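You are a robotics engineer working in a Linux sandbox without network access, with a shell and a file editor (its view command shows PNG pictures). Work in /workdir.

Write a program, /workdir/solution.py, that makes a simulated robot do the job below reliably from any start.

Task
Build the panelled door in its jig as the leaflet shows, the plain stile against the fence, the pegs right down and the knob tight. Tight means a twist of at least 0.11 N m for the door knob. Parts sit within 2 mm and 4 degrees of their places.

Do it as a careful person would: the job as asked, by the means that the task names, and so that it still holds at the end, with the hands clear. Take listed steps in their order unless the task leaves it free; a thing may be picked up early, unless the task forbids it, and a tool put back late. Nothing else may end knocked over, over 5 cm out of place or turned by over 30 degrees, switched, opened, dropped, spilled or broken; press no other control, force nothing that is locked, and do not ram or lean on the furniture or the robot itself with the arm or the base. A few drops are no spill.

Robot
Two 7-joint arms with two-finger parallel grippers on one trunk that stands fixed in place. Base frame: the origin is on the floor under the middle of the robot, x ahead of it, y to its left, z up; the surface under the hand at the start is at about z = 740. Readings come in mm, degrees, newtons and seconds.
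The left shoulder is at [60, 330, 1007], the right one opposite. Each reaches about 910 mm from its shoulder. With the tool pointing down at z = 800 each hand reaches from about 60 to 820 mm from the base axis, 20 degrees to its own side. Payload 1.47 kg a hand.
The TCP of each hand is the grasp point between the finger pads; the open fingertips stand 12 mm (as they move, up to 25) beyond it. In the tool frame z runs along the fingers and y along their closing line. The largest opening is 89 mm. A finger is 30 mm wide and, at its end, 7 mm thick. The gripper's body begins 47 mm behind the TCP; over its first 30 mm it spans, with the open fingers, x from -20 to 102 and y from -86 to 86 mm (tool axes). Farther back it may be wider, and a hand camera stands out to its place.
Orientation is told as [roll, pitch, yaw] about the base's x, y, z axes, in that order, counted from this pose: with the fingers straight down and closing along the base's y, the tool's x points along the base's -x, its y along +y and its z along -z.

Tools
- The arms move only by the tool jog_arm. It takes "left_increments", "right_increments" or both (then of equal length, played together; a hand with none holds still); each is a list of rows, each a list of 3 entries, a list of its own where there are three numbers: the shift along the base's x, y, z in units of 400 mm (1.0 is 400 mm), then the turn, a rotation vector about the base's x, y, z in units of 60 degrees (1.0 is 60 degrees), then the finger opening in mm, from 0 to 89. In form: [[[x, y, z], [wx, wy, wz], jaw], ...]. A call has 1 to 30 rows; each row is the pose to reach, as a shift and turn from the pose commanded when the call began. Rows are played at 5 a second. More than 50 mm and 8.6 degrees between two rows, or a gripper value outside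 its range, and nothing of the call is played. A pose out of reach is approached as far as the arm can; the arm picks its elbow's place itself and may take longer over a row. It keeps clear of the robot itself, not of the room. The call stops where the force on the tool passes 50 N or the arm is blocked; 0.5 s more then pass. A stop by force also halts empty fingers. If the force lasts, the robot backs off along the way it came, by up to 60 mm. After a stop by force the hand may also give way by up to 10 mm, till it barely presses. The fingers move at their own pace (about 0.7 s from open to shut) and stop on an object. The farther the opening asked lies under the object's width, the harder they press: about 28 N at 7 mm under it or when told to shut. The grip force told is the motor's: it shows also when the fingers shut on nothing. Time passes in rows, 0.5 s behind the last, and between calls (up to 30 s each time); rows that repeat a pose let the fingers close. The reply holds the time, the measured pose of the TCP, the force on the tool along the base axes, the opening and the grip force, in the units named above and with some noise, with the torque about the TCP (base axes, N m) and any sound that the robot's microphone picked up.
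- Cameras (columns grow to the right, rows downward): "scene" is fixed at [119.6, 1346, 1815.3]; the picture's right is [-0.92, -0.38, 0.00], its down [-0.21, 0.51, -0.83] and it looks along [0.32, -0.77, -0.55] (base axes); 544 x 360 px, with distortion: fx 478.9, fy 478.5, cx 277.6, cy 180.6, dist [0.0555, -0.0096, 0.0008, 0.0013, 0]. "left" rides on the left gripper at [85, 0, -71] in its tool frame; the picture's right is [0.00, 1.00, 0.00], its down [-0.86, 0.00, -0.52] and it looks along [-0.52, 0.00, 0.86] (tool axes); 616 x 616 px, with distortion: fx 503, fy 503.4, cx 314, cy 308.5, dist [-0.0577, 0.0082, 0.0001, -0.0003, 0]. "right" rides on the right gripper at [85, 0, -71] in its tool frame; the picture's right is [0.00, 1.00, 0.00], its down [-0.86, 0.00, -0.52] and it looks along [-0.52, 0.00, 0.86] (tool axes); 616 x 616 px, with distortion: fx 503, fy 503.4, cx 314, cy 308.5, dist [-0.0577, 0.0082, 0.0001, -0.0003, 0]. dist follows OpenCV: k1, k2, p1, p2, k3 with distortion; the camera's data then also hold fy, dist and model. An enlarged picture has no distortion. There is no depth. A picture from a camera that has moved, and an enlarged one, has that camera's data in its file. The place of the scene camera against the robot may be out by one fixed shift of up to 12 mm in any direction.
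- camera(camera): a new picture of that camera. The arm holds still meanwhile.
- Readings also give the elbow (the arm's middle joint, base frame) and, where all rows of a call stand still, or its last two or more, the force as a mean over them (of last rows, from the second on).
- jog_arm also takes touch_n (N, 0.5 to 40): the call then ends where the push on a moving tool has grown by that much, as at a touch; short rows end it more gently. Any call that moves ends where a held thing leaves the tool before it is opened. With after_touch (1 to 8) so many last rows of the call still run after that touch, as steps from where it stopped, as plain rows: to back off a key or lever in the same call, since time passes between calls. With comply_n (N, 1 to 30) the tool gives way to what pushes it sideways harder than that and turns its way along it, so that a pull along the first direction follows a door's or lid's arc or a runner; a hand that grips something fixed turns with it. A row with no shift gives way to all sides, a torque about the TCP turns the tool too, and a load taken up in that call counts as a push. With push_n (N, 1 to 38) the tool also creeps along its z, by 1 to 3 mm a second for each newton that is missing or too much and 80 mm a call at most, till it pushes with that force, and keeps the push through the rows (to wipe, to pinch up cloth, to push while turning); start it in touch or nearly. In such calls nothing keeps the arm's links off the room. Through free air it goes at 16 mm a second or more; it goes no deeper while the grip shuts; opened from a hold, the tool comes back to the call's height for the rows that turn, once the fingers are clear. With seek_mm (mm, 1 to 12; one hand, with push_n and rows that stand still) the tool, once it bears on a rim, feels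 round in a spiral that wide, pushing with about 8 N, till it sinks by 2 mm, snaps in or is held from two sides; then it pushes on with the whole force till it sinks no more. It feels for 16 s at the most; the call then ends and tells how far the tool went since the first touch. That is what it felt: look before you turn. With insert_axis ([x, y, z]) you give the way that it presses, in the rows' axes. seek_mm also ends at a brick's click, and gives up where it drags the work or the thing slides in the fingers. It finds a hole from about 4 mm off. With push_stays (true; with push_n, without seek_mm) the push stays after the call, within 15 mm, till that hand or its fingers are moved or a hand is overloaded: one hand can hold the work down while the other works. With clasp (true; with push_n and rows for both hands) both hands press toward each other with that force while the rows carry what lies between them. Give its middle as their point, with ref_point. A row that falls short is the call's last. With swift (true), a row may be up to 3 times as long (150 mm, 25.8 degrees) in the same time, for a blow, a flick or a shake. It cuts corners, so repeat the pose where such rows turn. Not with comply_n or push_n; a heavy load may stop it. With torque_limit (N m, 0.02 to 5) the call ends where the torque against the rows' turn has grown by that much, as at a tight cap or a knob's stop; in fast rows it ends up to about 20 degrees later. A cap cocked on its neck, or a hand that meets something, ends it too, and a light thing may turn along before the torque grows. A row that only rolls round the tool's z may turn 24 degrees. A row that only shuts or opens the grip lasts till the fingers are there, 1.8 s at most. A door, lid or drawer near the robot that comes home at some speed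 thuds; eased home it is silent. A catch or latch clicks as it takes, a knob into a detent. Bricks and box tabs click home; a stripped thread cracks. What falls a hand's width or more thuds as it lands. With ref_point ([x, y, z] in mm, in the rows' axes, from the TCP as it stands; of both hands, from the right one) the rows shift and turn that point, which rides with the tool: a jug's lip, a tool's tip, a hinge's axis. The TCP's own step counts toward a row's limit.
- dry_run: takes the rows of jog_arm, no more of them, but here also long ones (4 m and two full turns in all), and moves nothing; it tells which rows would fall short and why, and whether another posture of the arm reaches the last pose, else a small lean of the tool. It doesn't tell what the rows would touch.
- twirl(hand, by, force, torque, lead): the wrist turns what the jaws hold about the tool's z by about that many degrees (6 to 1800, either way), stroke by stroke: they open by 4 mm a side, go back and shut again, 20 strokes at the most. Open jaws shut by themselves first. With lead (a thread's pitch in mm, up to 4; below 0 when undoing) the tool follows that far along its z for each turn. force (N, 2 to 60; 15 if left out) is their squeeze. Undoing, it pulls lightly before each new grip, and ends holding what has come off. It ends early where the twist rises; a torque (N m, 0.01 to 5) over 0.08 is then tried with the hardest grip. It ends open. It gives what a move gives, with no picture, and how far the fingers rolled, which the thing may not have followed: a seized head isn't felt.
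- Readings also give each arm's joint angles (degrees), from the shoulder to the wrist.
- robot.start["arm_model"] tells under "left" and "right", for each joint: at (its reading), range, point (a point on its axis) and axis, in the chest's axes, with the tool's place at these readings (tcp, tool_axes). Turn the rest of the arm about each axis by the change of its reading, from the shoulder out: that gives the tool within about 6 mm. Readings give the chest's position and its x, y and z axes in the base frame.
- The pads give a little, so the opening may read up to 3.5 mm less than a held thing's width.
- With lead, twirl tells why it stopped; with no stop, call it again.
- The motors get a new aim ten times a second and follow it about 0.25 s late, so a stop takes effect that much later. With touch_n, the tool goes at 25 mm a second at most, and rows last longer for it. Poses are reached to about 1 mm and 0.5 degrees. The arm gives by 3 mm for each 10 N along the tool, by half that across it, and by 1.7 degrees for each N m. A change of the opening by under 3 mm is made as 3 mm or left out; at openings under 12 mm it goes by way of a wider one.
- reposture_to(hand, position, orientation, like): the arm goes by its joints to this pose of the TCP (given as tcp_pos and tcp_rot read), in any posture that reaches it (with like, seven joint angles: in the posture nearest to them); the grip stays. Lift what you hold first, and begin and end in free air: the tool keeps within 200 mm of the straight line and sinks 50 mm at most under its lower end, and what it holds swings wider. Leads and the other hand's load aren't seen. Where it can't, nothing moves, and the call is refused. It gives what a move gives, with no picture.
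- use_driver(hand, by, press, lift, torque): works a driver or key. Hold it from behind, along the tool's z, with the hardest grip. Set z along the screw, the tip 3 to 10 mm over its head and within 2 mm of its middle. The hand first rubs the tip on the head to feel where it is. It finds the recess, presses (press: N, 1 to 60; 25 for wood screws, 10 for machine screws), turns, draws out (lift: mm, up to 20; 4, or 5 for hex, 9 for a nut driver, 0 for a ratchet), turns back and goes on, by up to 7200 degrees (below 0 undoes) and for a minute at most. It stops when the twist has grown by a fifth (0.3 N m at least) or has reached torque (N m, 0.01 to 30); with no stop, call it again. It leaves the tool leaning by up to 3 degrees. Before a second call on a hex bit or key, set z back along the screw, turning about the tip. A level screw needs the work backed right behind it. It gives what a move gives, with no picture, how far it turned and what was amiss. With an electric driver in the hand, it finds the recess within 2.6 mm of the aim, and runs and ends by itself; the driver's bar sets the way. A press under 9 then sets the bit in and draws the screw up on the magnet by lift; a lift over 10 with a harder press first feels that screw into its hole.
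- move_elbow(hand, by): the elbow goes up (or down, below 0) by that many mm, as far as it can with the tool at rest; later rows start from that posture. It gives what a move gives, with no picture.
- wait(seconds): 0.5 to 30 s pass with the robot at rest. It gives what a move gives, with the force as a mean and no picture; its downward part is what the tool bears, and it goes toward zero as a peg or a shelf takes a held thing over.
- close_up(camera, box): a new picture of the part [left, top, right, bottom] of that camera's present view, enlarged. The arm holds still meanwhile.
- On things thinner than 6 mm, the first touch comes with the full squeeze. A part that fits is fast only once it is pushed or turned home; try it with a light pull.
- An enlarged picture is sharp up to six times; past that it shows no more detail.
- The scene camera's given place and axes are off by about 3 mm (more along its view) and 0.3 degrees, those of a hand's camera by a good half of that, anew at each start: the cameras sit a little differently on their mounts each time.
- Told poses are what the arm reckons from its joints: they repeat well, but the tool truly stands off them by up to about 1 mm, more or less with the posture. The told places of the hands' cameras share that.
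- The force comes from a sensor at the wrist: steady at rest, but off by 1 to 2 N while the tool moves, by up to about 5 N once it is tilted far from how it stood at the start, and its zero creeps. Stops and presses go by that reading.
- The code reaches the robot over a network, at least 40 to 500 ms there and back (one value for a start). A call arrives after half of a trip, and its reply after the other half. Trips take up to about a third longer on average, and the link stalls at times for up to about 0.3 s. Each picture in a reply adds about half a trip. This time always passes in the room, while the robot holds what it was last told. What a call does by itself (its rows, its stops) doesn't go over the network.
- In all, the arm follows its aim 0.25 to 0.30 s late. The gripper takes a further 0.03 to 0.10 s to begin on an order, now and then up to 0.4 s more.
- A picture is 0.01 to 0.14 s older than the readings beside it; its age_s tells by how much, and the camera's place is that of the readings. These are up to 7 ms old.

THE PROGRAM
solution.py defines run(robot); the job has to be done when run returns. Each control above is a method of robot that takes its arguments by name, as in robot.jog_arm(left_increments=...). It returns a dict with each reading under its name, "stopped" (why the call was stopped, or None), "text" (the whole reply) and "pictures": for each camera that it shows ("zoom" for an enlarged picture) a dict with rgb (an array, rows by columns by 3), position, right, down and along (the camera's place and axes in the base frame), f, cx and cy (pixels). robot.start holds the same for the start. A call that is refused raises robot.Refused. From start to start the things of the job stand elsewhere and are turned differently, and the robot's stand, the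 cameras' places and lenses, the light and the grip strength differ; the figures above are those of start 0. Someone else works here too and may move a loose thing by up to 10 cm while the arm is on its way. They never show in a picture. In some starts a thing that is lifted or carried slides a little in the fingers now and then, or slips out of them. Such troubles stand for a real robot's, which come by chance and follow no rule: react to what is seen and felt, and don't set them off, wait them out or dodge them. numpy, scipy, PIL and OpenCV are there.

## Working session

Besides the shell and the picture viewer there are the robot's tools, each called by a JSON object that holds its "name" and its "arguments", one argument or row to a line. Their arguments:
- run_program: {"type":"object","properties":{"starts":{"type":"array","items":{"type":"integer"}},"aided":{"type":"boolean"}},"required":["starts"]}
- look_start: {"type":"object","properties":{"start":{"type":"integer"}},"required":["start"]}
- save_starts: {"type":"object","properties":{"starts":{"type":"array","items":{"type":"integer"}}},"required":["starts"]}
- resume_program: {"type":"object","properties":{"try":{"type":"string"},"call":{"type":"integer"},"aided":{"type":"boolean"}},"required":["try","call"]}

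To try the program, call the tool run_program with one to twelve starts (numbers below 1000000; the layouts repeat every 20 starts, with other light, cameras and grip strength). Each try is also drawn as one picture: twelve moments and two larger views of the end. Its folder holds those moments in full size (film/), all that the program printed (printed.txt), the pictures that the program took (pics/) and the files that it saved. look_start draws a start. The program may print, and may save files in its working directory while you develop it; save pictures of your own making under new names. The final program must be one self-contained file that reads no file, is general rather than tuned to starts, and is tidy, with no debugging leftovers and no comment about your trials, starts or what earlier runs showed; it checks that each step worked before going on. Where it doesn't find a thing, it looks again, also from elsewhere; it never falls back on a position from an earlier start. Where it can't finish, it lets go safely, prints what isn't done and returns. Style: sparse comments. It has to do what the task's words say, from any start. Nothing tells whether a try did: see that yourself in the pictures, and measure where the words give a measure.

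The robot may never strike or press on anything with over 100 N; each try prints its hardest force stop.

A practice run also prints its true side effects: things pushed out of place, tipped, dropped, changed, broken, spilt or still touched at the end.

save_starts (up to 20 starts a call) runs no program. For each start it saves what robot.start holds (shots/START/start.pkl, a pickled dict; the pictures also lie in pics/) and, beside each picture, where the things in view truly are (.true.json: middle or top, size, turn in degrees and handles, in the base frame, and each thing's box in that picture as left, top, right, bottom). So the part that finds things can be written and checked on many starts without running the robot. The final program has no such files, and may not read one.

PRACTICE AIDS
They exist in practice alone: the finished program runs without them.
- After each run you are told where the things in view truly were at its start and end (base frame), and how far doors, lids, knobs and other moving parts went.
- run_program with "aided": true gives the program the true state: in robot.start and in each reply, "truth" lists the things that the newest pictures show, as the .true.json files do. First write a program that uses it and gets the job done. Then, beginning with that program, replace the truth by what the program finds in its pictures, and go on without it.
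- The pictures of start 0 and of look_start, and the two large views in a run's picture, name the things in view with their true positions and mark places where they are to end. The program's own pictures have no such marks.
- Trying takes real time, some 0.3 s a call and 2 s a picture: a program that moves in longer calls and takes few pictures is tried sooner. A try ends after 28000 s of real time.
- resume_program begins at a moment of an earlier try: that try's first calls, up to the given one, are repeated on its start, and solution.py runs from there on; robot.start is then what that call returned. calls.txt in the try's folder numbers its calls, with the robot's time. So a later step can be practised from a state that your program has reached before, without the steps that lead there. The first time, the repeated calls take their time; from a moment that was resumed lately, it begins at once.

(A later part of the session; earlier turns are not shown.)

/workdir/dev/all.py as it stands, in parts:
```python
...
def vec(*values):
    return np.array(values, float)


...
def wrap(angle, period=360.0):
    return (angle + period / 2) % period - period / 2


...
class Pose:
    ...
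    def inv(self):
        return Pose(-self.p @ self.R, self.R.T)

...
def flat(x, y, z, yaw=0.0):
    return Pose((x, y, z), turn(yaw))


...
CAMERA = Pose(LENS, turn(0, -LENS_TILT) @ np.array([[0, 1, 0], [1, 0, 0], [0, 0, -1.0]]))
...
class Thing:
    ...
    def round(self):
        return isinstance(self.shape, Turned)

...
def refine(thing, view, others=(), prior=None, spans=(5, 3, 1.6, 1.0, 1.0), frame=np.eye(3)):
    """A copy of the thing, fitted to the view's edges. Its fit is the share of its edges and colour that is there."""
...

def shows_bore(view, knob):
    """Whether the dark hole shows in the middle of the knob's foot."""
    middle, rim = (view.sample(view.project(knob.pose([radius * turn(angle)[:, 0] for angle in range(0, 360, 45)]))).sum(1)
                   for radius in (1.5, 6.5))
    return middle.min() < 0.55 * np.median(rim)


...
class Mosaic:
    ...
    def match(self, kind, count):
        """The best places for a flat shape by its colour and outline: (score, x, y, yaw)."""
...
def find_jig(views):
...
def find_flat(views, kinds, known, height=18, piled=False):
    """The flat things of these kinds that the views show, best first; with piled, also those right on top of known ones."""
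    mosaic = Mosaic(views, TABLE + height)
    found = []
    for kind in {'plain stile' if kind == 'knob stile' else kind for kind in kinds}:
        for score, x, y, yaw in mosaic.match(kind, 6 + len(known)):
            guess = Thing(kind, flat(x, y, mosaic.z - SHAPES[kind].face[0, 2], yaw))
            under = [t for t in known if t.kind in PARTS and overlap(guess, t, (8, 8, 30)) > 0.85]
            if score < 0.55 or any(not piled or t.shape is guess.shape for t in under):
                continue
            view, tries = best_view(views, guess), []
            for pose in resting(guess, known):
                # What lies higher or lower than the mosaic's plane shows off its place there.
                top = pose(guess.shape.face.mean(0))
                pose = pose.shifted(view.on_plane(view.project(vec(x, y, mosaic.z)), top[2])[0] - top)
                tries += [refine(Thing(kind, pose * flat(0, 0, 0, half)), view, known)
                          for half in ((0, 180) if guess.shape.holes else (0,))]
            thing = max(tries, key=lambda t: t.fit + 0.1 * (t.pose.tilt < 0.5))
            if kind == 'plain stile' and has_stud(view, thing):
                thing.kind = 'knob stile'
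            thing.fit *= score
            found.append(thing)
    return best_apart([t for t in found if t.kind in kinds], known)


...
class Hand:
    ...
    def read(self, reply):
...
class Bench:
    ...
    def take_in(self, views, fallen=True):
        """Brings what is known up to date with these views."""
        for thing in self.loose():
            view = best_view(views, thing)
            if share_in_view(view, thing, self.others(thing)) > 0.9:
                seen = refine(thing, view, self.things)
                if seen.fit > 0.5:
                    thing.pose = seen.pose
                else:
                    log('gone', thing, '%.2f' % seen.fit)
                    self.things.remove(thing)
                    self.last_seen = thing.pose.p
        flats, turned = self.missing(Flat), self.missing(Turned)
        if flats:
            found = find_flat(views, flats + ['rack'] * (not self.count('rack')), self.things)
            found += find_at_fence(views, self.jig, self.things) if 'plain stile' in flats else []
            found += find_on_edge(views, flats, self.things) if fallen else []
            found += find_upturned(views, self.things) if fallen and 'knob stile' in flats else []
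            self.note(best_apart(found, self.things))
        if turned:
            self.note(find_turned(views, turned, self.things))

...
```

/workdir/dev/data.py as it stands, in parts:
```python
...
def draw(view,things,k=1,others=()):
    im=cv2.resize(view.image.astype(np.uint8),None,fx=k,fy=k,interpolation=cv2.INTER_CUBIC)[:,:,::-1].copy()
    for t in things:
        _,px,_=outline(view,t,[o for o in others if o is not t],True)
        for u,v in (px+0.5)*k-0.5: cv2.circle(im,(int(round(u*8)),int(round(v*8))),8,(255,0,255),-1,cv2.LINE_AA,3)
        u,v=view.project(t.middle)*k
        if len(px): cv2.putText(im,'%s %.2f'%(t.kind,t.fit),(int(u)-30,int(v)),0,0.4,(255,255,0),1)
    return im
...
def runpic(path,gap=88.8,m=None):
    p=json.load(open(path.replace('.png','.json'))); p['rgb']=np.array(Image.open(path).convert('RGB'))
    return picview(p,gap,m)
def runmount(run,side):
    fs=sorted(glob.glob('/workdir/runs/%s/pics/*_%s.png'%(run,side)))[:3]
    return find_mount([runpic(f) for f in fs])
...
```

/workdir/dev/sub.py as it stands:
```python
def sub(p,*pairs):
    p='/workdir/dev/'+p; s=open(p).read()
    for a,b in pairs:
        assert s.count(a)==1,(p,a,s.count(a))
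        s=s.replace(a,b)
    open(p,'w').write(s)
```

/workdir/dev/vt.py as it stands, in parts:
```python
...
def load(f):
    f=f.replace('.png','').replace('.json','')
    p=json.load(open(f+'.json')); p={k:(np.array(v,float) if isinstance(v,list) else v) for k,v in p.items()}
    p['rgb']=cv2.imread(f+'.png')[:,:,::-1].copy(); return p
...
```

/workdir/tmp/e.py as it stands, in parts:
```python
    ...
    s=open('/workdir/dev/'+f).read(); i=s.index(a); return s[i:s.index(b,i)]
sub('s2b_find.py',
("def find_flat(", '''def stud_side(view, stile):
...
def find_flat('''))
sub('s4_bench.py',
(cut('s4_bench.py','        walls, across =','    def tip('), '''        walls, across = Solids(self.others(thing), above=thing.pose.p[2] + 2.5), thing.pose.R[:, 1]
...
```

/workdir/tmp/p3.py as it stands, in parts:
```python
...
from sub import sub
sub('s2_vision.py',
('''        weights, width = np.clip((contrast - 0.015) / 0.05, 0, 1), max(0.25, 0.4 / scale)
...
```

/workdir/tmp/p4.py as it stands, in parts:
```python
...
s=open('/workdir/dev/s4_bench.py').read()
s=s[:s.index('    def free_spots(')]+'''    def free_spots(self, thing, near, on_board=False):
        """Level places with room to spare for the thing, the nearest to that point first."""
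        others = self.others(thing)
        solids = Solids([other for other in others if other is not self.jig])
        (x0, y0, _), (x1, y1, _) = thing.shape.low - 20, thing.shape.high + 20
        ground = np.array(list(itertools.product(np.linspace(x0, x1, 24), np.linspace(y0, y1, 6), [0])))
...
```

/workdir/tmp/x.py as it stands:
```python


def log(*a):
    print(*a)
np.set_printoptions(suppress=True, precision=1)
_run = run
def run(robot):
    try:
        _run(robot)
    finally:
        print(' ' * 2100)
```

```bash
cd /workdir; for s in 134 139; do echo == $s; grep -v caught runs/047_start$s/printed.txt | head -42 | cut -c1-200; done
```

```text
== 134
go right None (400.0, -480.0, 1040.0 | yaw -150.0, tilt 0.0) [-6.6, -21.7, -14.6, 125.7, -5.4, 75.4, -49.0]
reposture right [-6.6, -21.7, -14.6, 125.7, -5.4, 75.4, -49.0] [-128.8, 45.0, 126.3, 123.2, -34.7, 87.8, -21.3]
go left None (400.0, 480.0, 1040.0 | yaw 150.0, tilt 0.0) [-20.3, -21.0, -3.0, 125.8, -1.0, 75.1, -52.8]
reposture left [-20.3, -21.0, -3.0, 125.8, -1.0, 75.1, -52.8] [-128.8, 44.7, 126.3, 123.2, -34.7, 87.7, -21.1]
go left None (533.9, 480.0, 1175.6 | yaw 180.0, tilt 31.2) [-126.7, 37.6, 127.1, 110.7, -31.8, 62.6, 5.3]
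go left None (533.9, 160.0, 1175.6 | yaw 180.0, tilt 31.2) [-121.2, 18.2, 151.9, 109.7, -26.9, 60.8, 37.7]
go right None (533.9, -480.0, 1175.6 | yaw 180.0, tilt 31.2) [-126.7, 37.6, 127.0, 110.9, -32.1, 62.3, 5.7]
go left None (400.0, 480.0, 1040.0 | yaw 150.0, tilt 0.0) [-128.5, 45.4, 126.2, 123.2, -35.1, 88.0, -20.9]
go right None (533.9, -160.0, 1175.6 | yaw 180.0, tilt 31.2) [-120.6, 18.3, 151.6, 109.8, -27.5, 60.7, 38.4]
found panel (538.9, -264.4, 740.0 | yaw -0.1, tilt 0.0) 1.00
found rack (379.6, 449.7, 740.0 | yaw 89.9, tilt 0.0) 1.00
found panel (585.7, 539.5, 740.0 | yaw 142.6, tilt 0.0) 0.99
found muntin (555.8, -403.4, 740.0 | yaw 141.2, tilt 0.0) 0.98
found plain stile (549.4, 318.9, 740.0 | yaw 0.3, tilt 0.0) 0.91
found knob stile (535.4, -119.2, 740.0 | yaw 3.5, tilt 0.0) 0.90
found rail (535.2, -186.7, 740.0 | yaw 179.7, tilt 0.0) 0.82
found rail (560.5, 395.1, 740.0 | yaw 7.5, tilt 0.0) 0.79
found peg (342.8, 591.4, 740.0 | yaw 0.0, tilt 0.0) 1.00
found peg (379.8, 429.5, 744.0 | yaw -0.0, tilt 0.0) 0.92
found peg (379.6, 469.6, 744.0 | yaw 0.0, tilt 0.0) 0.86
found peg (379.7, 389.6, 744.0 | yaw 0.0, tilt 0.0) 0.83
found knob (339.3, -273.5, 740.0 | yaw 0.0, tilt 0.0) 0.83
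go left None (549.4, 318.9, 821.9 | yaw -179.7, tilt 0.0) [-54.5, 29.3, 59.1, 121.1, -34.3, 48.4, 25.8]
take plain stile (549.4, 318.9, 740.0 | yaw 0.3, tilt 0.0) left fit 1.00 [ 1.1  0.5 -0. ] (0.0, 0.0, 26.9 | yaw 180.0, tilt 0.0) 48 0.4
go right None (400.0, -480.0, 1040.0 | yaw -150.0, tilt 0.0) [-127.9, 45.5, 125.9, 123.0, -35.2, 88.2, -20.8]
go left None (539.7, 99.5, 791.2 | yaw 89.9, tilt 0.0) [-29.8, 49.7, 64.6, 109.7, -53.8, 58.2, -30.4]
set plain stile stopped in r [ 0.2 -0.4 -0.2] [-0.4  0.   1. ]
go left None (536.0, 125.4, 999.1 | yaw 30.0, tilt 26.2) [-35.0, 57.8, 88.0, 79.1, -32.2, 100.3, -102.0]
lane plain stile [-44.2  -0.5   0.1] 0.0
go left None (499.8, 100.3, 790.1 | yaw 179.7, tilt 0.0) [-21.1, 31.5, 50.8, 120.5, -35.5, 44.1, 52.0]
pushed plain stile left -9.1 [-0.2 -0.6  0.2]
go left None (536.4, 125.7, 999.1 | yaw 30.0, tilt 26.2) [-35.0, 57.3, 87.5, 79.2, -31.8, 100.1, -102.4]
gone plain stile (583.6, 99.3, 752.0 | yaw -90.3, tilt 0.0) 0.12
found plain stile (446.6, 83.6, 752.0 | yaw 87.7, tilt 0.0) 0.52
go left None (446.6, 83.6, 833.9 | yaw 87.7, tilt 0.0) [-40.0, 35.7, 76.9, 126.4, -44.6, 54.0, -28.0]
take plain stile (446.6, 83.6, 752.0 | yaw 87.7, tilt 0.0) left fit 0.91 [ 1.  11.1 -0. ] (0.0, 0.0, 26.9 | yaw -0.0, tilt 0.0) 48 1.2
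Trying again: the plain stile has moved.
go left None (536.1, 125.7, 999.1 | yaw 30.0, tilt 26.2) [-35.0, 57.4, 87.6, 79.3, -31.8, 100.0, -102.1]
go left None (447.3, 95.4, 833.9 | yaw 87.7, tilt 0.0) [-43.1, 35.1, 78.2, 127.9, -44.2, 53.3, -29.8]
take plain stile (447.3, 95.4, 752.0 | yaw 87.7, tilt 0.0) left fit 0.91 [ 0.2 -0.9 -0. ] (0.0, 0.0, 26.9 | yaw -0.0, tilt 0.0) 48 1.2
go left None (539.9, 100.6, 790.7 | yaw -90.3, tilt 0.0) [-5.7, 30.4, 33.4, 113.1, -24.1, 43.2, 131.6]
set plain stile stopped in r [-0.4 -0.2  0.1] [-0.4  0.   0.6]
== 139
go right None (400.0, -480.0, 1040.0 | yaw -150.0, tilt 0.0) [27.7, -29.8, -41.2, 125.0, -19.6, 78.8, -35.5]
reposture right [27.7, -29.8, -41.2, 125.0, -19.6, 78.8, -35.5] [-128.3, 45.3, 126.0, 123.1, -34.9, 88.0, -21.1]
go left None (400.0, 480.0, 1040.0 | yaw 150.0, tilt 0.0) [-38.5, -21.3, 12.4, 125.6, 4.4, 75.4, -58.0]
reposture left [-38.5, -21.3, 12.4, 125.6, 4.4, 75.4, -58.0] [-128.6, 45.5, 126.3, 123.5, -35.0, 87.8, -20.8]
go left None (533.9, 480.0, 1175.6 | yaw 180.0, tilt 31.2) [-125.7, 37.7, 126.4, 110.1, -32.3, 63.2, 5.3]
go left None (533.9, 160.0, 1175.6 | yaw 180.0, tilt 31.2) [-120.1, 18.1, 151.1, 109.3, -27.1, 61.5, 38.0]
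go right None (533.9, -480.0, 1175.6 | yaw 180.0, tilt 31.2) [-126.5, 37.9, 127.0, 110.8, -32.3, 62.5, 5.9]
go left None (400.0, 480.0, 1040.0 | yaw 150.0, tilt 0.0) [-128.0, 45.8, 125.9, 123.1, -35.4, 88.1, -20.7]
go right None (533.9, -160.0, 1175.6 | yaw 180.0, tilt 31.2) [-120.0, 18.2, 151.2, 109.5, -27.6, 61.1, 38.4]
found panel (672.0, 455.7, 740.0 | yaw 159.6, tilt 0.0) 0.99
found rack (430.6, 399.8, 740.0 | yaw 90.0, tilt 0.0) 0.99
found muntin (559.4, -465.1, 740.0 | yaw 5.0, tilt 0.0) 0.98
found knob stile (596.1, -157.9, 740.0 | yaw -2.4, tilt 0.0) 0.97
found plain stile (602.0, 255.0, 740.0 | yaw -8.3, tilt 0.0) 0.97
found panel (572.7, -326.0, 740.0 | yaw 176.2, tilt 0.0) 0.96
found rail (588.3, -228.8, 740.0 | yaw -6.9, tilt 0.0) 0.90
found rail (620.3, 334.9, 740.0 | yaw -0.4, tilt 0.0) 0.82
found peg (449.6, 519.1, 740.0 | yaw -0.0, tilt 0.0) 1.00
found peg (366.3, 264.5, 740.0 | yaw -0.0, tilt 0.0) 1.00
found knob (412.6, -161.3, 740.0 | yaw 0.0, tilt 0.0) 0.89
found peg (430.8, 379.6, 744.0 | yaw -0.0, tilt 0.0) 0.87
found peg (497.6, 440.2, 745.0 | yaw 127.9, tilt 90.0) 0.86
go right None (400.0, -480.0, 1040.0 | yaw -150.0, tilt 0.0) [-127.4, 46.5, 125.9, 123.2, -36.0, 88.6, -20.1]
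go left None (602.0, 255.0, 821.9 | yaw 171.7, tilt 0.0) [-38.7, 38.6, 54.0, 106.8, -38.3, 55.0, 24.6]
take plain stile (602.0, 255.0, 740.0 | yaw -8.3, tilt 0.0) left fit 0.64 [-0.4 -3.  -0. ] (0.0, 0.0, 26.9 | yaw 180.0, tilt 0.0) 48 0.4
go left None (589.9, 50.1, 791.3 | yaw 90.0, tilt 0.0) [-16.6, 57.4, 60.8, 91.7, -54.4, 64.8, -31.8]
set plain stile stopped in r [ 0.5 -0.3 -0. ] [0.  0.1 0.4]
go left None (568.0, 95.8, 1069.1 | yaw 60.0, tilt 26.2) [-34.6, 53.0, 89.9, 74.4, -28.7, 93.0, -74.9]
lane plain stile [-44.5   3.3   0.1] 0.0
go left None (400.0, 480.0, 1040.0 | yaw 150.0, tilt 0.0) [-125.7, 47.6, 125.4, 122.8, -37.2, 89.9, -18.9]
go right None (590.9, 54.1, 833.9 | yaw -89.9, tilt 0.0) [4.2, 57.1, 52.6, 72.6, -45.0, 71.0, -32.6]
take plain stile (590.9, 54.1, 752.0 | yaw -89.9, tilt 0.0) right fit 0.82 [-0.5 -1.7  0. ] (0.0, 0.0, 26.9 | yaw -0.0, tilt 0.0) 48 0.1
slid plain stile -55.5 [-0.5 -0.9  1.6]
go right None (557.8, 49.1, 790.1 | yaw 180.0, tilt 0.0) [8.7, 49.4, 38.9, 85.5, -34.4, 57.4, 56.5]
pushed plain stile right 21.3 [-1.   0.8  0.1]
go right None (533.6, 49.1, 1004.4 | yaw 180.0, tilt 16.2) [4.1, 22.0, 46.1, 92.9, -31.3, 63.1, 58.9]
gone plain stile (613.4, 50.6, 752.0 | yaw -90.2, tilt 0.0) 0.06
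found plain stile (612.5, -5.4, 752.0 | yaw 79.8, tilt 0.0) 0.62
go right None (400.0, -480.0, 1040.0 | yaw -150.0, tilt 0.0) [-26.6, -20.9, 2.2, 125.8, 1.1, 75.1, -55.2]
reposture right [-26.6, -20.9, 2.2, 125.8, 1.1, 75.1, -55.2] [-128.6, 45.2, 126.3, 123.2, -34.9, 87.9, -21.0]
go left None (609.7, -21.2, 833.9 | yaw -100.2, tilt 0.0) [-117.8, -54.3, 132.4, 73.6, 40.2, 69.2, 92.5]
take plain stile (612.5, -5.4, 752.0 | yaw 79.8, tilt 0.0) left fit 0.87 [ 0.3 -1.   0. ] (-16.0, 0.0, 26.9 | yaw 180.0, tilt 0.0) 48 1.2
```

```bash
cd /workdir; ls runs/047_start134/pics | head -30 | tr '\n' ' '; echo; ls runs/047_start139/pics | head -30| tr '\n' ' '; echo; cat dev/data.py 2>/dev/null || cat tmp/data.py; cat dev/py; cat dev/mont.py
```

```text
000_left.json 000_left.png 000_right.json 000_right.png 000_scene.json 000_scene.png 011_left.json 011_left.png 013_left.json 013_left.png 016_right.json 016_right.png 020_right.json 020_right.png 023_left.json 023_left.png 034_left.json 034_left.png 045_left.json 045_left.png 048_left.json 048_left.png 051_left.json 051_left.png 054_left.json 054_left.png 066_left.json 066_left.png 070_right.json 070_right.png 
000_left.json 000_left.png 000_right.json 000_right.png 000_scene.json 000_scene.png 011_left.json 011_left.png 013_left.json 013_left.png 016_right.json 016_right.png 020_right.json 020_right.png 024_left.json 024_left.png 035_left.json 035_left.png 039_right.json 039_right.png 055_right.json 055_right.png 061_left.json 061_left.png 073_left.json 073_left.png 077_right.json 077_right.png 094_right.json 094_right.png 
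import sys,glob,pickle,json; sys.path.insert(0,'/workdir/dev')
from all import *
np.set_printoptions(suppress=True,precision=2,linewidth=200)
def surveys():
    for f in sorted(glob.glob('/workdir/runs/00[89]_start*/survey.pkl')):
        yield int(f.split('start')[1].split('/')[0]),pickle.load(open(f,'rb'))
def truth_things(truths):
    seen={}
    for tr in truths:
        for t in tr or []: seen[(t['name'],tuple(t['centre']))]=t
    out=[]
    for t in seen.values():
        n=t['name'].replace('door ','').replace('walnut ','')
        if n=='leaflet': continue
        yaw=t['yaw']+(-90 if n=='rail' else 0); c=t['centre']
        th=Thing(n,flat(c[0],c[1],t['foot_top_z'][0],yaw))
        if n=='peg' and t['tilt']>45: R=turn(yaw,90); th.pose=Pose(vec(*c)-R@vec(0,0,20),R)
        out.append(th)
    return out
def draw(view,things,k=1,others=()):
    im=cv2.resize(view.image.astype(np.uint8),None,fx=k,fy=k,interpolation=cv2.INTER_CUBIC)[:,:,::-1].copy()
    for t in things:
        _,px,_=outline(view,t,[o for o in others if o is not t],True)
        for u,v in (px+0.5)*k-0.5: cv2.circle(im,(int(round(u*8)),int(round(v*8))),8,(255,0,255),-1,cv2.LINE_AA,3)
        u,v=view.project(t.middle)*k
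        if len(px): cv2.putText(im,'%s %.2f'%(t.kind,t.fit),(int(u)-30,int(v)),0,0.4,(255,255,0),1)
    return im
def mkview(x,m=None): return View(x['pic'],Pose(x['p'],x['R']),x['gap'],m)
def picview(p,gap=88.8,m=None):
    ax=np.column_stack([p['right'],p['down'],p['along']]); c=Pose(p['position'],Rotation.from_matrix(ax).as_matrix())
    return View(p,c*CAMERA.inv(),gap,m)
def calviews(sv):
    out={}
    for h in ('left','right'):
        X=[x for x in sv if x['side']==h]; V=[mkview(x) for x in X]; find_mount(V)
        for x,v in zip(X,V): out[h,x['tag']]=v
    return out
from PIL import Image
def runpic(path,gap=88.8,m=None):
    p=json.load(open(path.replace('.png','.json'))); p['rgb']=np.array(Image.open(path).convert('RGB'))
    return picview(p,gap,m)
def runmount(run,side):
    fs=sorted(glob.glob('/workdir/runs/%s/pics/*_%s.png'%(run,side)))[:3]
    return find_mount([runpic(f) for f in fs])
def fitdraw(view,t,others=(),k=4,r=60):
    """crop with model points (green=found) and measured edge"""
    c=view.project(t.middle); u0,v0=int(c[0])-r,int(c[1])-r
    M=np.float32([[k,0,-u0*k+(k-1)/2],[0,k,-v0*k+(k-1)/2]])
    im=cv2.warpAffine(view.image.astype(np.uint8),M,(2*r*k,2*r*k),flags=cv2.INTER_CUBIC)[:,:,::-1].copy()
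    pts,px,n=outline(view,t,[o for o in others if o is not t],True); sc=view.scale(t.middle)
    inner=np.median(view.sample(px-0.7*(sc+2)*n),0)
    off,con=view.find_edges(px,n,max(sc,1.5),inner)
    for p,nn,o,cc in zip(px,n,off,con):
        q=(p-(u0,v0))*k+(k-1)/2; e=q+nn*o*k
        cv2.circle(im,tuple(int(x) for x in q),1,(255,0,255),-1)
        cv2.circle(im,tuple(int(x) for x in e),2,(0,255,0) if cc>0.0225 else (0,0,255),-1)
    cv2.putText(im,'%.2f'%t.fit,(5,15),0,0.5,(255,255,0),1)
    return im
def door_things(jig,n=7):
    out=[jig]
    for s in FRAME[:n]:
        t=Thing(s.kind,jig.pose*flat(s.x,s.y,0,s.yaw)); t.built=True; out.append(t)
    return out
#!/bin/bash
cd /workdir; PYTHONPATH=/workdir/dev:$PYTHONPATH OMP_NUM_THREADS=1 OPENBLAS_NUM_THREADS=1 python3 "$@"
import sys,cv2,numpy as np,glob,os
# mont.py cols size files...
cols=int(sys.argv[1]); sz=int(sys.argv[2]); fs=sys.argv[3:]
I=[]
for f in fs:
    im=cv2.imread(f); h,w=im.shape[:2]; k=sz/max(h,w)
    im=cv2.resize(im,(int(w*k),int(h*k)),interpolation=cv2.INTER_AREA if k<1 else cv2.INTER_CUBIC)
    if os.environ.get('FLIP'): im=im[::-1,::-1].copy()
    im=np.pad(im,((0,sz-im.shape[0]),(0,sz-im.shape[1]),(0,0)))
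    cv2.putText(im,os.path.basename(f)[:-4],(3,14),0,0.45,(0,255,255),1); I.append(im)
while len(I)%cols: I.append(np.zeros_like(I[0]))
cv2.imwrite('/workdir/tmp/a.png',np.vstack([np.hstack(I[i:i+cols]) for i in range(0,len(I),cols)]))
```

```bash
cd /workdir; cat dev/all.py | head; cat dev/build.sh; python dev/mont.py 3 520 runs/047_start134/pics/045_left.png runs/047_start134/pics/048_left.png runs/047_start134/pics/051_left.png runs/047_start139/pics/024_left.png runs/047_start139/pics/055_right.png runs/047_start139/pics/061_left.png
```

```text
"""Builds the panelled door in its jig, in the leaflet's order.

Lengths are in mm, angles in degrees. A hand's frame has its origin at the TCP, x away from its
camera, y along the closing line and z up the fingers. A part's frame has its origin in the
middle of its underside, x along it, and its groove (if it has just one) toward -y.
"""
import functools
import itertools
import math
from collections import Counter, namedtuple
#!/bin/bash
cd /workdir; cat dev/s[0-9]*.py > dev/all.py; cat dev/all.py "$@" > solution.py
```

View /workdir/tmp/a.png

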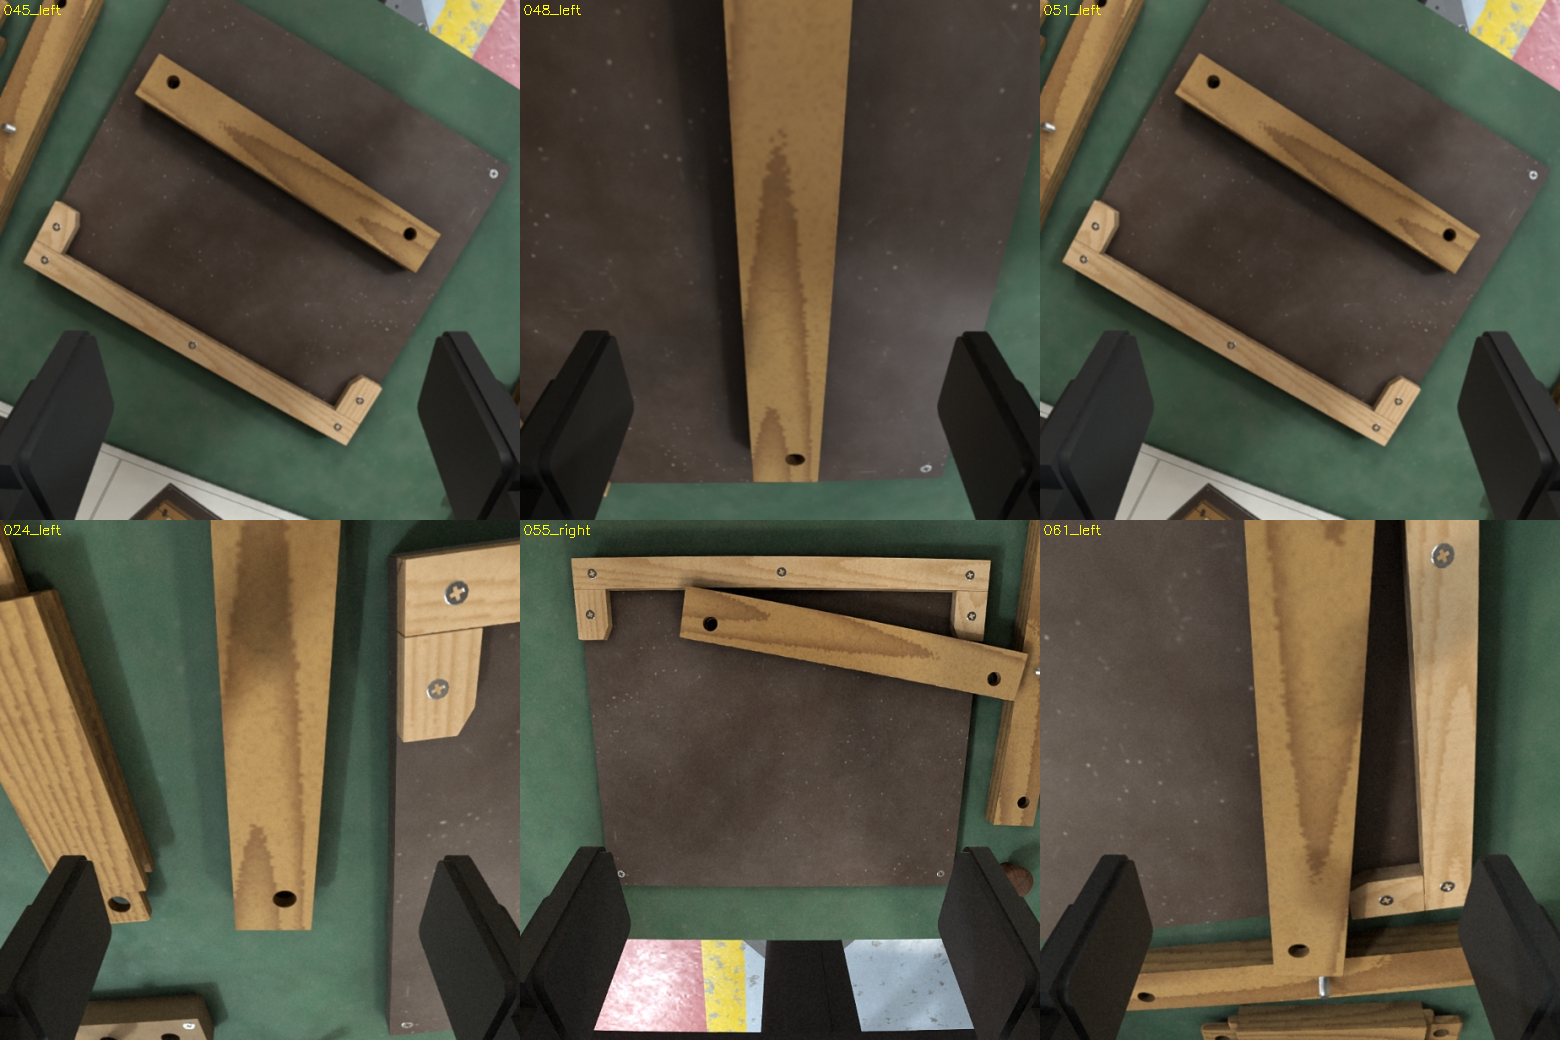

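```bash
cd /workdir; dev/build.sh tmp/x.py; cat > tmp/t2.py <<'E'
from data import *
import re,os
from multiprocessing import Pool
def job(run):
    L=open('runs/%s/printed.txt'%run).read().splitlines()
    pics=sorted(glob.glob('runs/%s/pics/*_left.png'%run)+glob.glob('runs/%s/pics/*_right.png'%run))
    hp={}
    for f in pics:
        p=json.load(open(f.replace('.png','.json')))
        ax=np.column_stack([p['right'],p['down'],p['along']]); hp[f]=Pose(p['position'],Rotation.from_matrix(ax).as_matrix())*CAMERA.inv()
    M={s:runmount(run,s) for s in ('left','right')}
    out=[];k=0
    for i,l in enumerate(L):
        m=re.match(r'take (plain stile|knob stile|rail) \(([-\d.]+), ([-\d.]+), ([-\d.]+) \| yaw ([-\d.]+), tilt ([-\d.]+)\) (\w+) fit ([\d.]+)',l)
        if not m or float(m[6])>0.5: continue
        g=re.match(r'go \w+ None \(([-\d.]+), ([-\d.]+), ([-\d.]+)',L[i-1])
        if not g: continue
        goal=vec(*map(float,g.groups()))
        c=[j for j in range(k,len(pics)) if m[7] in pics[j] and np.linalg.norm(hp[pics[j]].p-goal)<2.5]
        if not c: continue
        k=c[0]+1; f=pics[c[0]]
        v=runpic(f,m=M[m[7]])
        t=Thing(m[1],flat(*map(float,m.groups()[1:5])))
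        a=refine(t,v); b=refine(Thing(t.kind,a.pose*flat(0,0,0,180)),v)
        out.append((m[1],a.fit,b.fit,f,t.pose.p[2]))
    return out
runs=[os.path.basename(r) for r in sorted(glob.glob('runs/047_*')+glob.glob('runs/039_*')+glob.glob('runs/035_*'))]
with Pool(8) as P: R=sum(P.map(job,runs),[])
pickle.dump(R,open('tmp/R.pkl','wb'))
for kind in ('plain stile','knob stile','rail'):
    d=np.array([a-b for k,a,b,f,z in R if k==kind]); print(kind,len(d),np.percentile(d,[0,2,5,10,25,50,90]))
for k,a,b,f,z in R:
    if a-b<0.02: print(k,'%.2f %.2f'%(a,b),f,z)
E
nproc; time dev/py tmp/t2.py
```

```text
2
plain stile 68 [-0.09 -0.09 -0.08 -0.    0.08  0.09  0.1 ]
knob stile 55 [0.   0.03 0.07 0.07 0.07 0.08 0.09]
rail 179 [-0.01  0.17  0.22  0.25  0.27  0.28  0.3 ]
plain stile 0.73 0.74 runs/035_start109/pics/062_left.png 752.0
rail 0.01 0.01 runs/039_start122/pics/109_left.png 752.0
rail 0.05 0.06 runs/039_start123/pics/095_left.png 740.0
plain stile 0.02 0.03 runs/039_start124/pics/039_right.png 752.0
rail 0.02 0.02 runs/039_start128/pics/102_right.png 752.0
plain stile 0.80 0.80 runs/047_start133/pics/049_left.png 740.0
plain stile 0.73 0.74 runs/047_start133/pics/057_left.png 740.0
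plain stile 0.91 1.00 runs/047_start134/pics/048_left.png 752.0
plain stile 0.91 1.00 runs/047_start134/pics/054_left.png 752.0
plain stile 0.91 1.00 runs/047_start134/pics/070_right.png 752.0
knob stile 0.78 0.77 runs/047_start137/pics/248_right.png 740.0
plain stile 0.64 0.64 runs/047_start139/pics/024_left.png 740.0
plain stile 0.82 0.81 runs/047_start139/pics/039_right.png 752.0
plain stile 0.87 0.95 runs/047_start139/pics/061_left.png 752.0
plain stile 0.91 1.00 runs/047_start139/pics/077_right.png 752.0
real	0m43.137s
user	1m16.278s
sys	0m4.121s
```

```bash
cd /workdir; cat > tmp/t3.py <<'E'
from data import *
cases=[('047_start139','024_left',(602.0,255.0,740,-8.3)),('047_start139','039_right',(590.9,54.1,752,-89.9))]
import re
for run,p in (('047_start133','049_left'),('047_start133','057_left'),('035_start109','062_left')):
    print(run,[l[:110] for l in open('runs/%s/printed.txt'%run) if 'plain stile' in l][:14])
I=[]
for run,p,pose in cases:
    v=runpic('runs/%s/pics/%s.png'%(run,p),m=runmount(run,p[4:]))
    t=Thing('plain stile',flat(*pose)); a=refine(t,v); print(a,a.fit)
    I.append(draw(v,[a]))
cv2.imwrite('tmp/a.png',np.hstack(I))
E
dev/py tmp/t3.py
```

```text
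047_start133 ['found plain stile (524.5, 260.6, 740.0 | yaw 9.1, tilt 0.0) 0.97\n', 'take plain stile (524.5, 260.6, 740.0 | yaw 9.1, tilt 0.0) left fit 0.80 [3.8 6.6 0. ] (0.0, 0.0, 26.9 | yaw 1', 'Trying again: the plain stile has moved.\n', 'take plain stile (528.3, 267.3, 740.0 | yaw 9.6, tilt 0.0) left fit 0.72 [-0.2  1.9  0. ] (0.0, 0.0, 26.9 | ya', 'set plain stile stopped in r [ 0.6 -0.8  0.4] [ 0.3 -0.1 -0.3]\n', 'gone plain stile (591.1, 50.1, 752.0 | yaw -90.1, tilt 0.0) 0.44\n', 'found plain stile (592.5, 127.8, 752.0 | yaw -90.3, tilt 0.0) 0.80\n', 'take plain stile (592.5, 127.8, 752.0 | yaw -90.3, tilt 0.0) left fit 1.00 [-0.4  0.7  0. ] (0.0, 0.0, 26.9 | ', 'set plain stile stopped in r [0.4 0.  0.1] [0.9 0.5 0.5]\n', 'lane plain stile [-43.9  -0.6  -0.2] 0.0\n', 'pushed plain stile left 0.2 [-0.4  0.3  0.2]\n', 'HOME plain stile [ 0.1  1.1 -0. ]\n', '   built plain stile [ 0.   1.1 -0. ] 0.95\n', '   built plain stile [-0.   0.5 -0.1] 0.93\n']
047_start133 ['found plain stile (524.5, 260.6, 740.0 | yaw 9.1, tilt 0.0) 0.97\n', 'take plain stile (524.5, 260.6, 740.0 | yaw 9.1, tilt 0.0) left fit 0.80 [3.8 6.6 0. ] (0.0, 0.0, 26.9 | yaw 1', 'Trying again: the plain stile has moved.\n', 'take plain stile (528.3, 267.3, 740.0 | yaw 9.6, tilt 0.0) left fit 0.72 [-0.2  1.9  0. ] (0.0, 0.0, 26.9 | ya', 'set plain stile stopped in r [ 0.6 -0.8  0.4] [ 0.3 -0.1 -0.3]\n', 'gone plain stile (591.1, 50.1, 752.0 | yaw -90.1, tilt 0.0) 0.44\n', 'found plain stile (592.5, 127.8, 752.0 | yaw -90.3, tilt 0.0) 0.80\n', 'take plain stile (592.5, 127.8, 752.0 | yaw -90.3, tilt 0.0) left fit 1.00 [-0.4  0.7  0. ] (0.0, 0.0, 26.9 | ', 'set plain stile stopped in r [0.4 0.  0.1] [0.9 0.5 0.5]\n', 'lane plain stile [-43.9  -0.6  -0.2] 0.0\n', 'pushed plain stile left 0.2 [-0.4  0.3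  0.2]\n', 'HOME plain stile [ 0.1  1.1 -0. ]\n', '   built plain stile [ 0.   1.1 -0. ] 0.95\n', '   built plain stile [-0.   0.5 -0.1] 0.93\n']
035_start109 ['found plain stile (549.0, 264.9, 740.0 | yaw 1.1, tilt 0.0) 0.97\n', 'take plain stile (549.0, 264.9, 740.0 | yaw 1.1, tilt 0.0) left fit 0.99 [-2.  1.  0.] (0.0, 0.0, 26.9 | yaw 1', 'set plain stile stopped in r [ 0.6  0.2 -0. ] [-0.1  0.3 -0.1]\n', 'lane plain stile [-43.7  -2.    0.1] 0.0\n', 'take plain stile (643.0, 47.8, 752.0 | yaw -90.0, tilt 0.0) left fit 1.00 [-0.5  1.9  0. ] (0.0, 0.0, 26.9 | y', 'slid plain stile -56.3 [-0.4 -0.1 -0.3]\n', 'pushed plain stile left -0.1 [-0.4  0.1 -0.1]\n', 'gone plain stile (686.7, 49.9, 752.0 | yaw -90.1, tilt 0.0) 0.50\n', 'found plain stile (686.4, 71.3, 752.0 | yaw -90.1, tilt 0.0) 0.52\n', 'take plain stile (686.4, 71.3, 752.0 | yaw -90.1, tilt 0.0) left fit 0.72 [-0.2 -7.1 -0. ] (-16.0, 0.0, 34.9 |', 'Trying again: the plain stile has moved.\n', 'gone plain stile (685.9, 64.0, 752.0 | yaw -90.0, tilt 0.0) 0.36\n', 'Trying again: no plain stile is to be seen.\n', 'found plain stile (686.1, 28.4, 752.0 | yaw 89.9, tilt 0.0) 0.50\n']
plain stile (601.6, 252.5, 740.0 | yaw -7.9, tilt 0.0) 0.6436781609195402
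plain stile (590.3, 53.3, 752.0 | yaw -90.0, tilt 0.0) 0.8160919540229885
```

View /workdir/tmp/a.png

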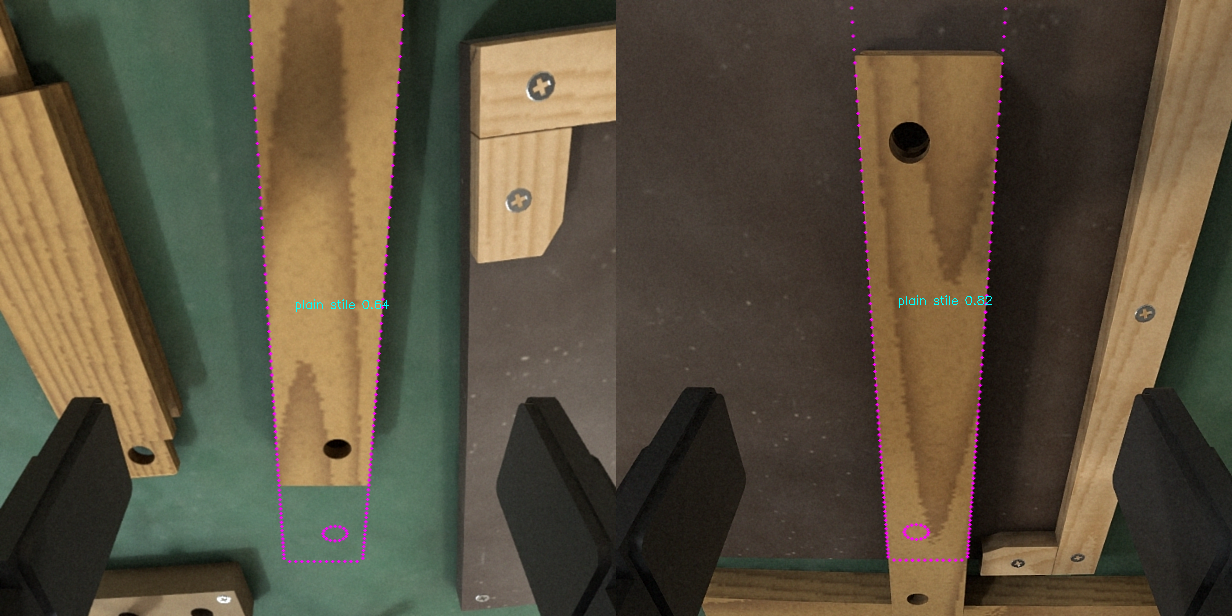

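```bash
cd /workdir; cp -r dev dev_bak_047; cd dev; python - <<'E'
from sub import sub
sub('s2_vision.py',('''def shows_bore(view, knob):''','''def refit(thing, view, others, reach=104):
    """Refines a loose thing. A flat part shows much the same edges if it lies farther along its length, or end for end."""
    first = refine(thing, view, others)
    if thing.round or not 0.25 < first.fit < 0.97:
        return first
    others = [t for t in others if t is not thing]
    tries = [refine(Thing(thing.kind, first.pose * flat(shift, 0, 0, half)), view, others, spans=(5, 2, 1))
             for shift in range(-reach, reach + 1, 8) for half in (0, 180)[:1 + bool(thing.shape.holes)]]
    best = refine(max(tries, key=lambda one: one.fit), view, others)
    if best.fit > first.fit + 0.04:
        log('refit', first, '%.2f' % first.fit, best, '%.2f' % best.fit)
    return best if best.fit > first.fit + 0.04 else first


def shows_bore(view, knob):'''))
sub('s2b_find.py',('''                tries += [refine(Thing(kind, pose * flat(0, 0, 0, half)), view, known)
                          for half in ((0, 180) if guess.shape.holes else (0,))]
''','''                tries.append(refit(Thing(kind, pose), view, known, 16))
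'''))
sub('s4_bench.py',('''                seen = refine(thing, view, self.things)
                if seen.fit > 0.5:''','''                seen = refit(thing, view, self.things)
                if seen.fit > 0.5:'''),
('''        seen = refine(thing, view, self.things)
        if seen.fit < 0.82 and thing.round:''','''        seen = refit(thing, view, self.things)
        if seen.fit < 0.82 and thing.round:'''))
E
cd ..; dev/build.sh tmp/x.py; cat tmp/x.py; cat > tmp/t2.py <<'E'
from data import *
import all as A
A.log=lambda *a:None
import re,os,time
from multiprocessing import Pool
def job(run):
    L=open('runs/%s/printed.txt'%run).read().splitlines()
    pics=sorted(glob.glob('runs/%s/pics/*_left.png'%run)+glob.glob('runs/%s/pics/*_right.png'%run))
    hp={}
    for f in pics:
        p=json.load(open(f.replace('.png','.json')))
        ax=np.column_stack([p['right'],p['down'],p['along']]); hp[f]=Pose(p['position'],Rotation.from_matrix(ax).as_matrix())*CAMERA.inv()
    M={s:runmount(run,s) for s in ('left','right')}
    out=[];k=0
    for i,l in enumerate(L):
        m=re.match(r'take (plain stile|knob stile|rail|muntin|panel) \(([-\d.]+), ([-\d.]+), ([-\d.]+) \| yaw ([-\d.]+), tilt ([-\d.]+)\) (\w+) fit ([\d.]+)',l)
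        if not m or float(m[6])>0.5: continue
        g=re.match(r'go \w+ None \(([-\d.]+), ([-\d.]+), ([-\d.]+)',L[i-1])
        if not g: continue
        goal=vec(*map(float,g.groups()))
        c=[j for j in range(k,len(pics)) if m[7] in pics[j] and np.linalg.norm(hp[pics[j]].p-goal)<2.5]
        if not c: continue
        k=c[0]+1; f=pics[c[0]]
        v=runpic(f,m=M[m[7]])
        t=Thing(m[1],flat(*map(float,m.groups()[1:5])))
        a=refine(t,v); t0=time.time(); b=refit(t,v,[])
        d=a.pose.inv()*b.pose
        out.append((m[1],a.fit,b.fit,f,t.pose.p[2],d.p[0],d.yaw,time.time()-t0))
    return out
runs=[os.path.basename(r) for r in sorted(glob.glob('runs/047_*')+glob.glob('runs/039_*')+glob.glob('runs/035_*'))]
with Pool(2) as P: R=sum(P.map(job,runs),[])
print(len(R),np.percentile([r[-1] for r in R],[50,75,90,100]))
for k,a,b,f,z,dx,dyaw,dt in R:
    if b>a+0.001: print(k,'%.2f %.2f'%(a,b),f[5:],z,'%.1f %.0f'%(dx,dyaw))
E
time dev/py tmp/t2.py
```

```text
def log(*a):
    print(*a)
np.set_printoptions(suppress=True, precision=1)
_run = run
def run(robot):
    try:
        _run(robot)
    finally:
        print(' ' * 2100)
518 [0.04 1.14 1.32 1.99]
plain stile 0.73 0.83 035_start109/pics/062_left.png 752.0 12.4 -0
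muntin 0.28 0.99 039_start131/pics/178_left.png 752.0 19.4 -3
plain stile 0.80 1.00 047_start133/pics/049_left.png 740.0 -62.8 0
plain stile 0.73 0.99 047_start133/pics/057_left.png 740.0 -72.2 0
plain stile 0.91 1.00 047_start134/pics/048_left.png 752.0 -0.0 180
plain stile 0.91 1.00 047_start134/pics/054_left.png 752.0 0.0 180
plain stile 0.91 1.00 047_start134/pics/070_right.png 752.0 -0.0 180
knob stile 0.78 1.00 047_start137/pics/248_right.png 740.0 -53.2 0
knob stile 0.75 0.99 047_start137/pics/253_right.png 740.0 -76.5 -0
plain stile 0.64 1.00 047_start139/pics/024_left.png 740.0 52.4 -0
plain stile 0.82 0.98 047_start139/pics/039_right.png 752.0 54.3 0
plain stile 0.87 0.95 047_start139/pics/061_left.png 752.0 0.1 180
plain stile 0.91 1.00 047_start139/pics/077_right.png 752.0 -0.1 -180
real	3m0.749s
user	5m5.648s
sys	0m3.493s
```

```bash
cd /workdir; cat > tmp/t2.py <<'E'
from data import *
import all as A
A.log=lambda *a:None
import re,os,time
from multiprocessing import Pool
def job(run):
    L=open('runs/%s/printed.txt'%run).read().splitlines()
    pics=sorted(glob.glob('runs/%s/pics/*_left.png'%run)+glob.glob('runs/%s/pics/*_right.png'%run))[:6]
    M={s:runmount(run,s) for s in ('left','right')}
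    V=[runpic(f,m=M['left' if 'left' in f else 'right']) for f in pics]
    jig=find_jig(V); 
    if not jig: return run+' nojig'
    t0=time.time()
    F=find_flat(V,['plain stile','knob stile','rail','muntin','panel','rack'],[jig]); dt=time.time()-t0
    old=[]
    for l in L[:40]:
        m=re.match(r'found (plain stile|knob stile|rail|muntin|panel|rack) \(([-\d.]+), ([-\d.]+), ([-\d.]+) \| yaw ([-\d.]+), tilt ([-\d.]+)\) ([\d.]+)',l)
        if l.startswith('take'): break
        if m: old.append((m[1],*map(float,m.groups()[1:])))
    s='%s %.1fs n=%d/%d '%(run,dt,len(F),len(old))
    for o in old:
        c=[t for t in F if t.kind==o[0] and np.hypot(t.pose.p[0]-o[1],t.pose.p[1]-o[2])<2 and abs(wrap(t.pose.yaw-o[4],360 if t.shape.holes else 180))<2]
        if not c: s+=' MISS %s'%(o,)
        elif abs(c[0].fit-o[6])>0.03: s+=' %s %.2f->%.2f'%(o[0],o[6],c[0].fit)
    return s
runs=[os.path.basename(r) for r in sorted(glob.glob('runs/047_*')+glob.glob('runs/039_*'))]
with Pool(2) as P: print('\n'.join(P.map(job,runs)))
E
time dev/py tmp/t2.py
```

```text
039_start120 6.8s n=8/8  MISS ('knob stile', 631.2, -197.1, 740.0, 1.8, 0.0, 1.0) MISS ('panel', 747.0, 374.9, 740.0, 7.6, 0.0, 0.99) muntin 0.93->0.88 MISS ('rail', 709.8, -272.0, 740.0, -171.1, 0.0, 0.86) MISS ('panel', 811.1, -362.8, 740.0, 1.0, 0.0, 0.77)
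039_start121 12.1s n=8/8 
039_start122 6.2s n=8/8  MISS ('panel', 689.8, 479.7, 740.0, 166.1, 0.0, 0.98)
039_start123 7.3s n=8/8  MISS ('rack', 331.4, 343.5, 740.0, 90.3, 0.0, 0.94)
039_start124 8.5s n=8/8  panel 0.96->0.92
039_start125 17.9s n=8/8 
039_start126 13.1s n=8/8  panel 0.97->0.93 MISS ('panel', 500.4, -366.8, 740.0, 177.6, 0.0, 0.95) rail 0.88->0.84
039_start127 5.9s n=8/8 
039_start128 7.9s n=7/7  panel 0.85->0.81
039_start129 6.4s n=8/8  plain stile 0.98->0.93 panel 0.86->0.82 rail 0.83->0.79
039_start130 5.6s n=8/8  MISS ('panel', 693.0, -407.1, 740.0, 176.9, 0.0, 0.99) MISS ('plain stile', 664.8, 152.0, 740.0, 2.7, 0.0, 0.89) MISS ('muntin', 593.6, -544.0, 740.0, 141.7, 0.0, 0.88) MISS ('rail', 676.5, -323.3, 740.0, -172.3, 0.0, 0.8)
039_start131 4.9s n=8/8  panel 0.80->0.75
047_start132 12.1s n=8/8 
047_start133 6.9s n=8/8  panel 0.74->0.70
047_start134 12.0s n=8/8 
047_start135 5.8s n=8/8  panel 0.95->0.92
047_start136 7.1s n=8/8  knob stile 0.99->0.94 rail 0.89->0.85
047_start137 6.8s n=8/8 
047_start138 6.3s n=8/8  panel 0.91->0.87
047_start139 9.3s n=8/8 
047_start140 7.6s n=8/8  panel 0.89->0.82 muntin 0.88->0.82 MISS ('panel', 814.5, -360.3, 740.0, 1.2, 0.0, 1.0)
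047_start141 12.4s n=8/8 
047_start142 5.5s n=8/8  panel 0.96->0.92
047_start143 14.4s n=8/8  MISS ('panel', 504.3, 413.4, 740.0, 9.6, 0.0, 1.0)
real	3m4.461s
user	5m4.848s
sys	0m5.527s
```

```bash
cd /workdir; cat > tmp/t3.py <<'E'
from data import *
import all as A, time
A.log=lambda *a:None
for run in ('039_start120','039_start130','039_start126','047_start143'):
    pics=sorted(glob.glob('runs/%s/pics/*_left.png'%run)+glob.glob('runs/%s/pics/*_right.png'%run))[:6]
    M={s:runmount(run,s) for s in ('left','right')}
    V=[runpic(f,m=M['left' if 'left' in f else 'right']) for f in pics]
    jig=find_jig(V); K=['plain stile','knob stile','rail','muntin','panel','rack']
    t0=time.time(); F=find_flat(V,K,[jig]); t1=time.time()
    new=A.refit
    A.refit=lambda t,v,o,r: max([refine(Thing(t.kind,t.pose*flat(0,0,0,h)),v,o) for h in (0,180)[:1+bool(t.shape.holes)]],key=lambda x:x.fit)
    G=find_flat(V,K,[jig]); t2=time.time(); A.refit=new
    print(run,'%.1f %.1f'%(t1-t0,t2-t1))
    for g in G:
        f=min(F,key=lambda f:np.linalg.norm(f.pose.p-g.pose.p))
        if np.linalg.norm(f.pose.p-g.pose.p)>0.3 or abs(f.fit-g.fit)>0.02: print('  ',g,'%.2f'%g.fit,f,'%.2f'%f.fit)
E
dev/py tmp/t3.py
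```

```text
039_start120 5.7 3.3
039_start130 4.5 2.8
039_start126 11.0 7.3
047_start143 12.7 9.7
```

```bash
cd /workdir; cat runs/0{35,39,47}_*/printed.txt | grep '   built' | python -c "
import sys,re,numpy as np,collections
D=collections.defaultdict(list)
for l in sys.stdin:
    m=re.match(r'   built ([a-z ]+) \[(.*)\] ([\d.]+)',l); D[m[1]].append(float(m[3]))
for k,v in D.items(): print(k,len(v),np.percentile(v,[0,1,2,5,10,25,50]).round(2))
"; grep -h "gone" runs/0{32,35,39,47}_*/printed.txt | awk '{print $2,$3}' | sed 's/(.*//' | sort | uniq -c; grep -h "Trying again" runs/0{35,39,47}_*/printed.txt | sort | uniq -c | sort -rn
```

```text
plain stile 547 [0.31 0.47 0.53 0.59 0.66 0.78 0.92]
rail 810 [0.77 0.88 0.91 0.94 0.97 0.98 0.99]
knob stile 72 [0.91 0.92 0.95 0.98 0.99 0.99 1.  ]
      1 knob stile
      8 plain stile
     31 Trying again: the rail does not slide in.
      9 Trying again: no knob stile is to be seen.
      7 Trying again: the panel is no longer between the fingers.
      5 Trying again: the muntin is no longer between the fingers.
      4 Trying again: the rail is no longer between the fingers.
      4 Trying again: the peg is no longer between the fingers.
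      4 Trying again: the knob stile is no longer between the fingers.
      4 Trying again: no plain stile is to be seen.
      3 Trying again: the rail is not where it was.
      3 Trying again: the rail has moved.
      3 Trying again: the plain stile has moved.
      2 Trying again: the peg was in the way of the fingers.
      2 Trying again: the panel is not where it was.
      2 Trying again: the knob has moved.
      1 Trying again: there is no way to push the rail.
      1 Trying again: the rail was in the way of the fingers.
      1 Trying again: the plain stile was in the way of the fingers.
      1 Trying again: the plain stile is not where it was.
      1 Trying again: the plain stile is no longer between the fingers.
      1 Trying again: the muntin was in the way of the fingers.
      1 Trying again: the muntin is not where it was.
      1 Trying again: the knob stile has moved.
      1 Trying again: the knob is no longer between the fingers.
```

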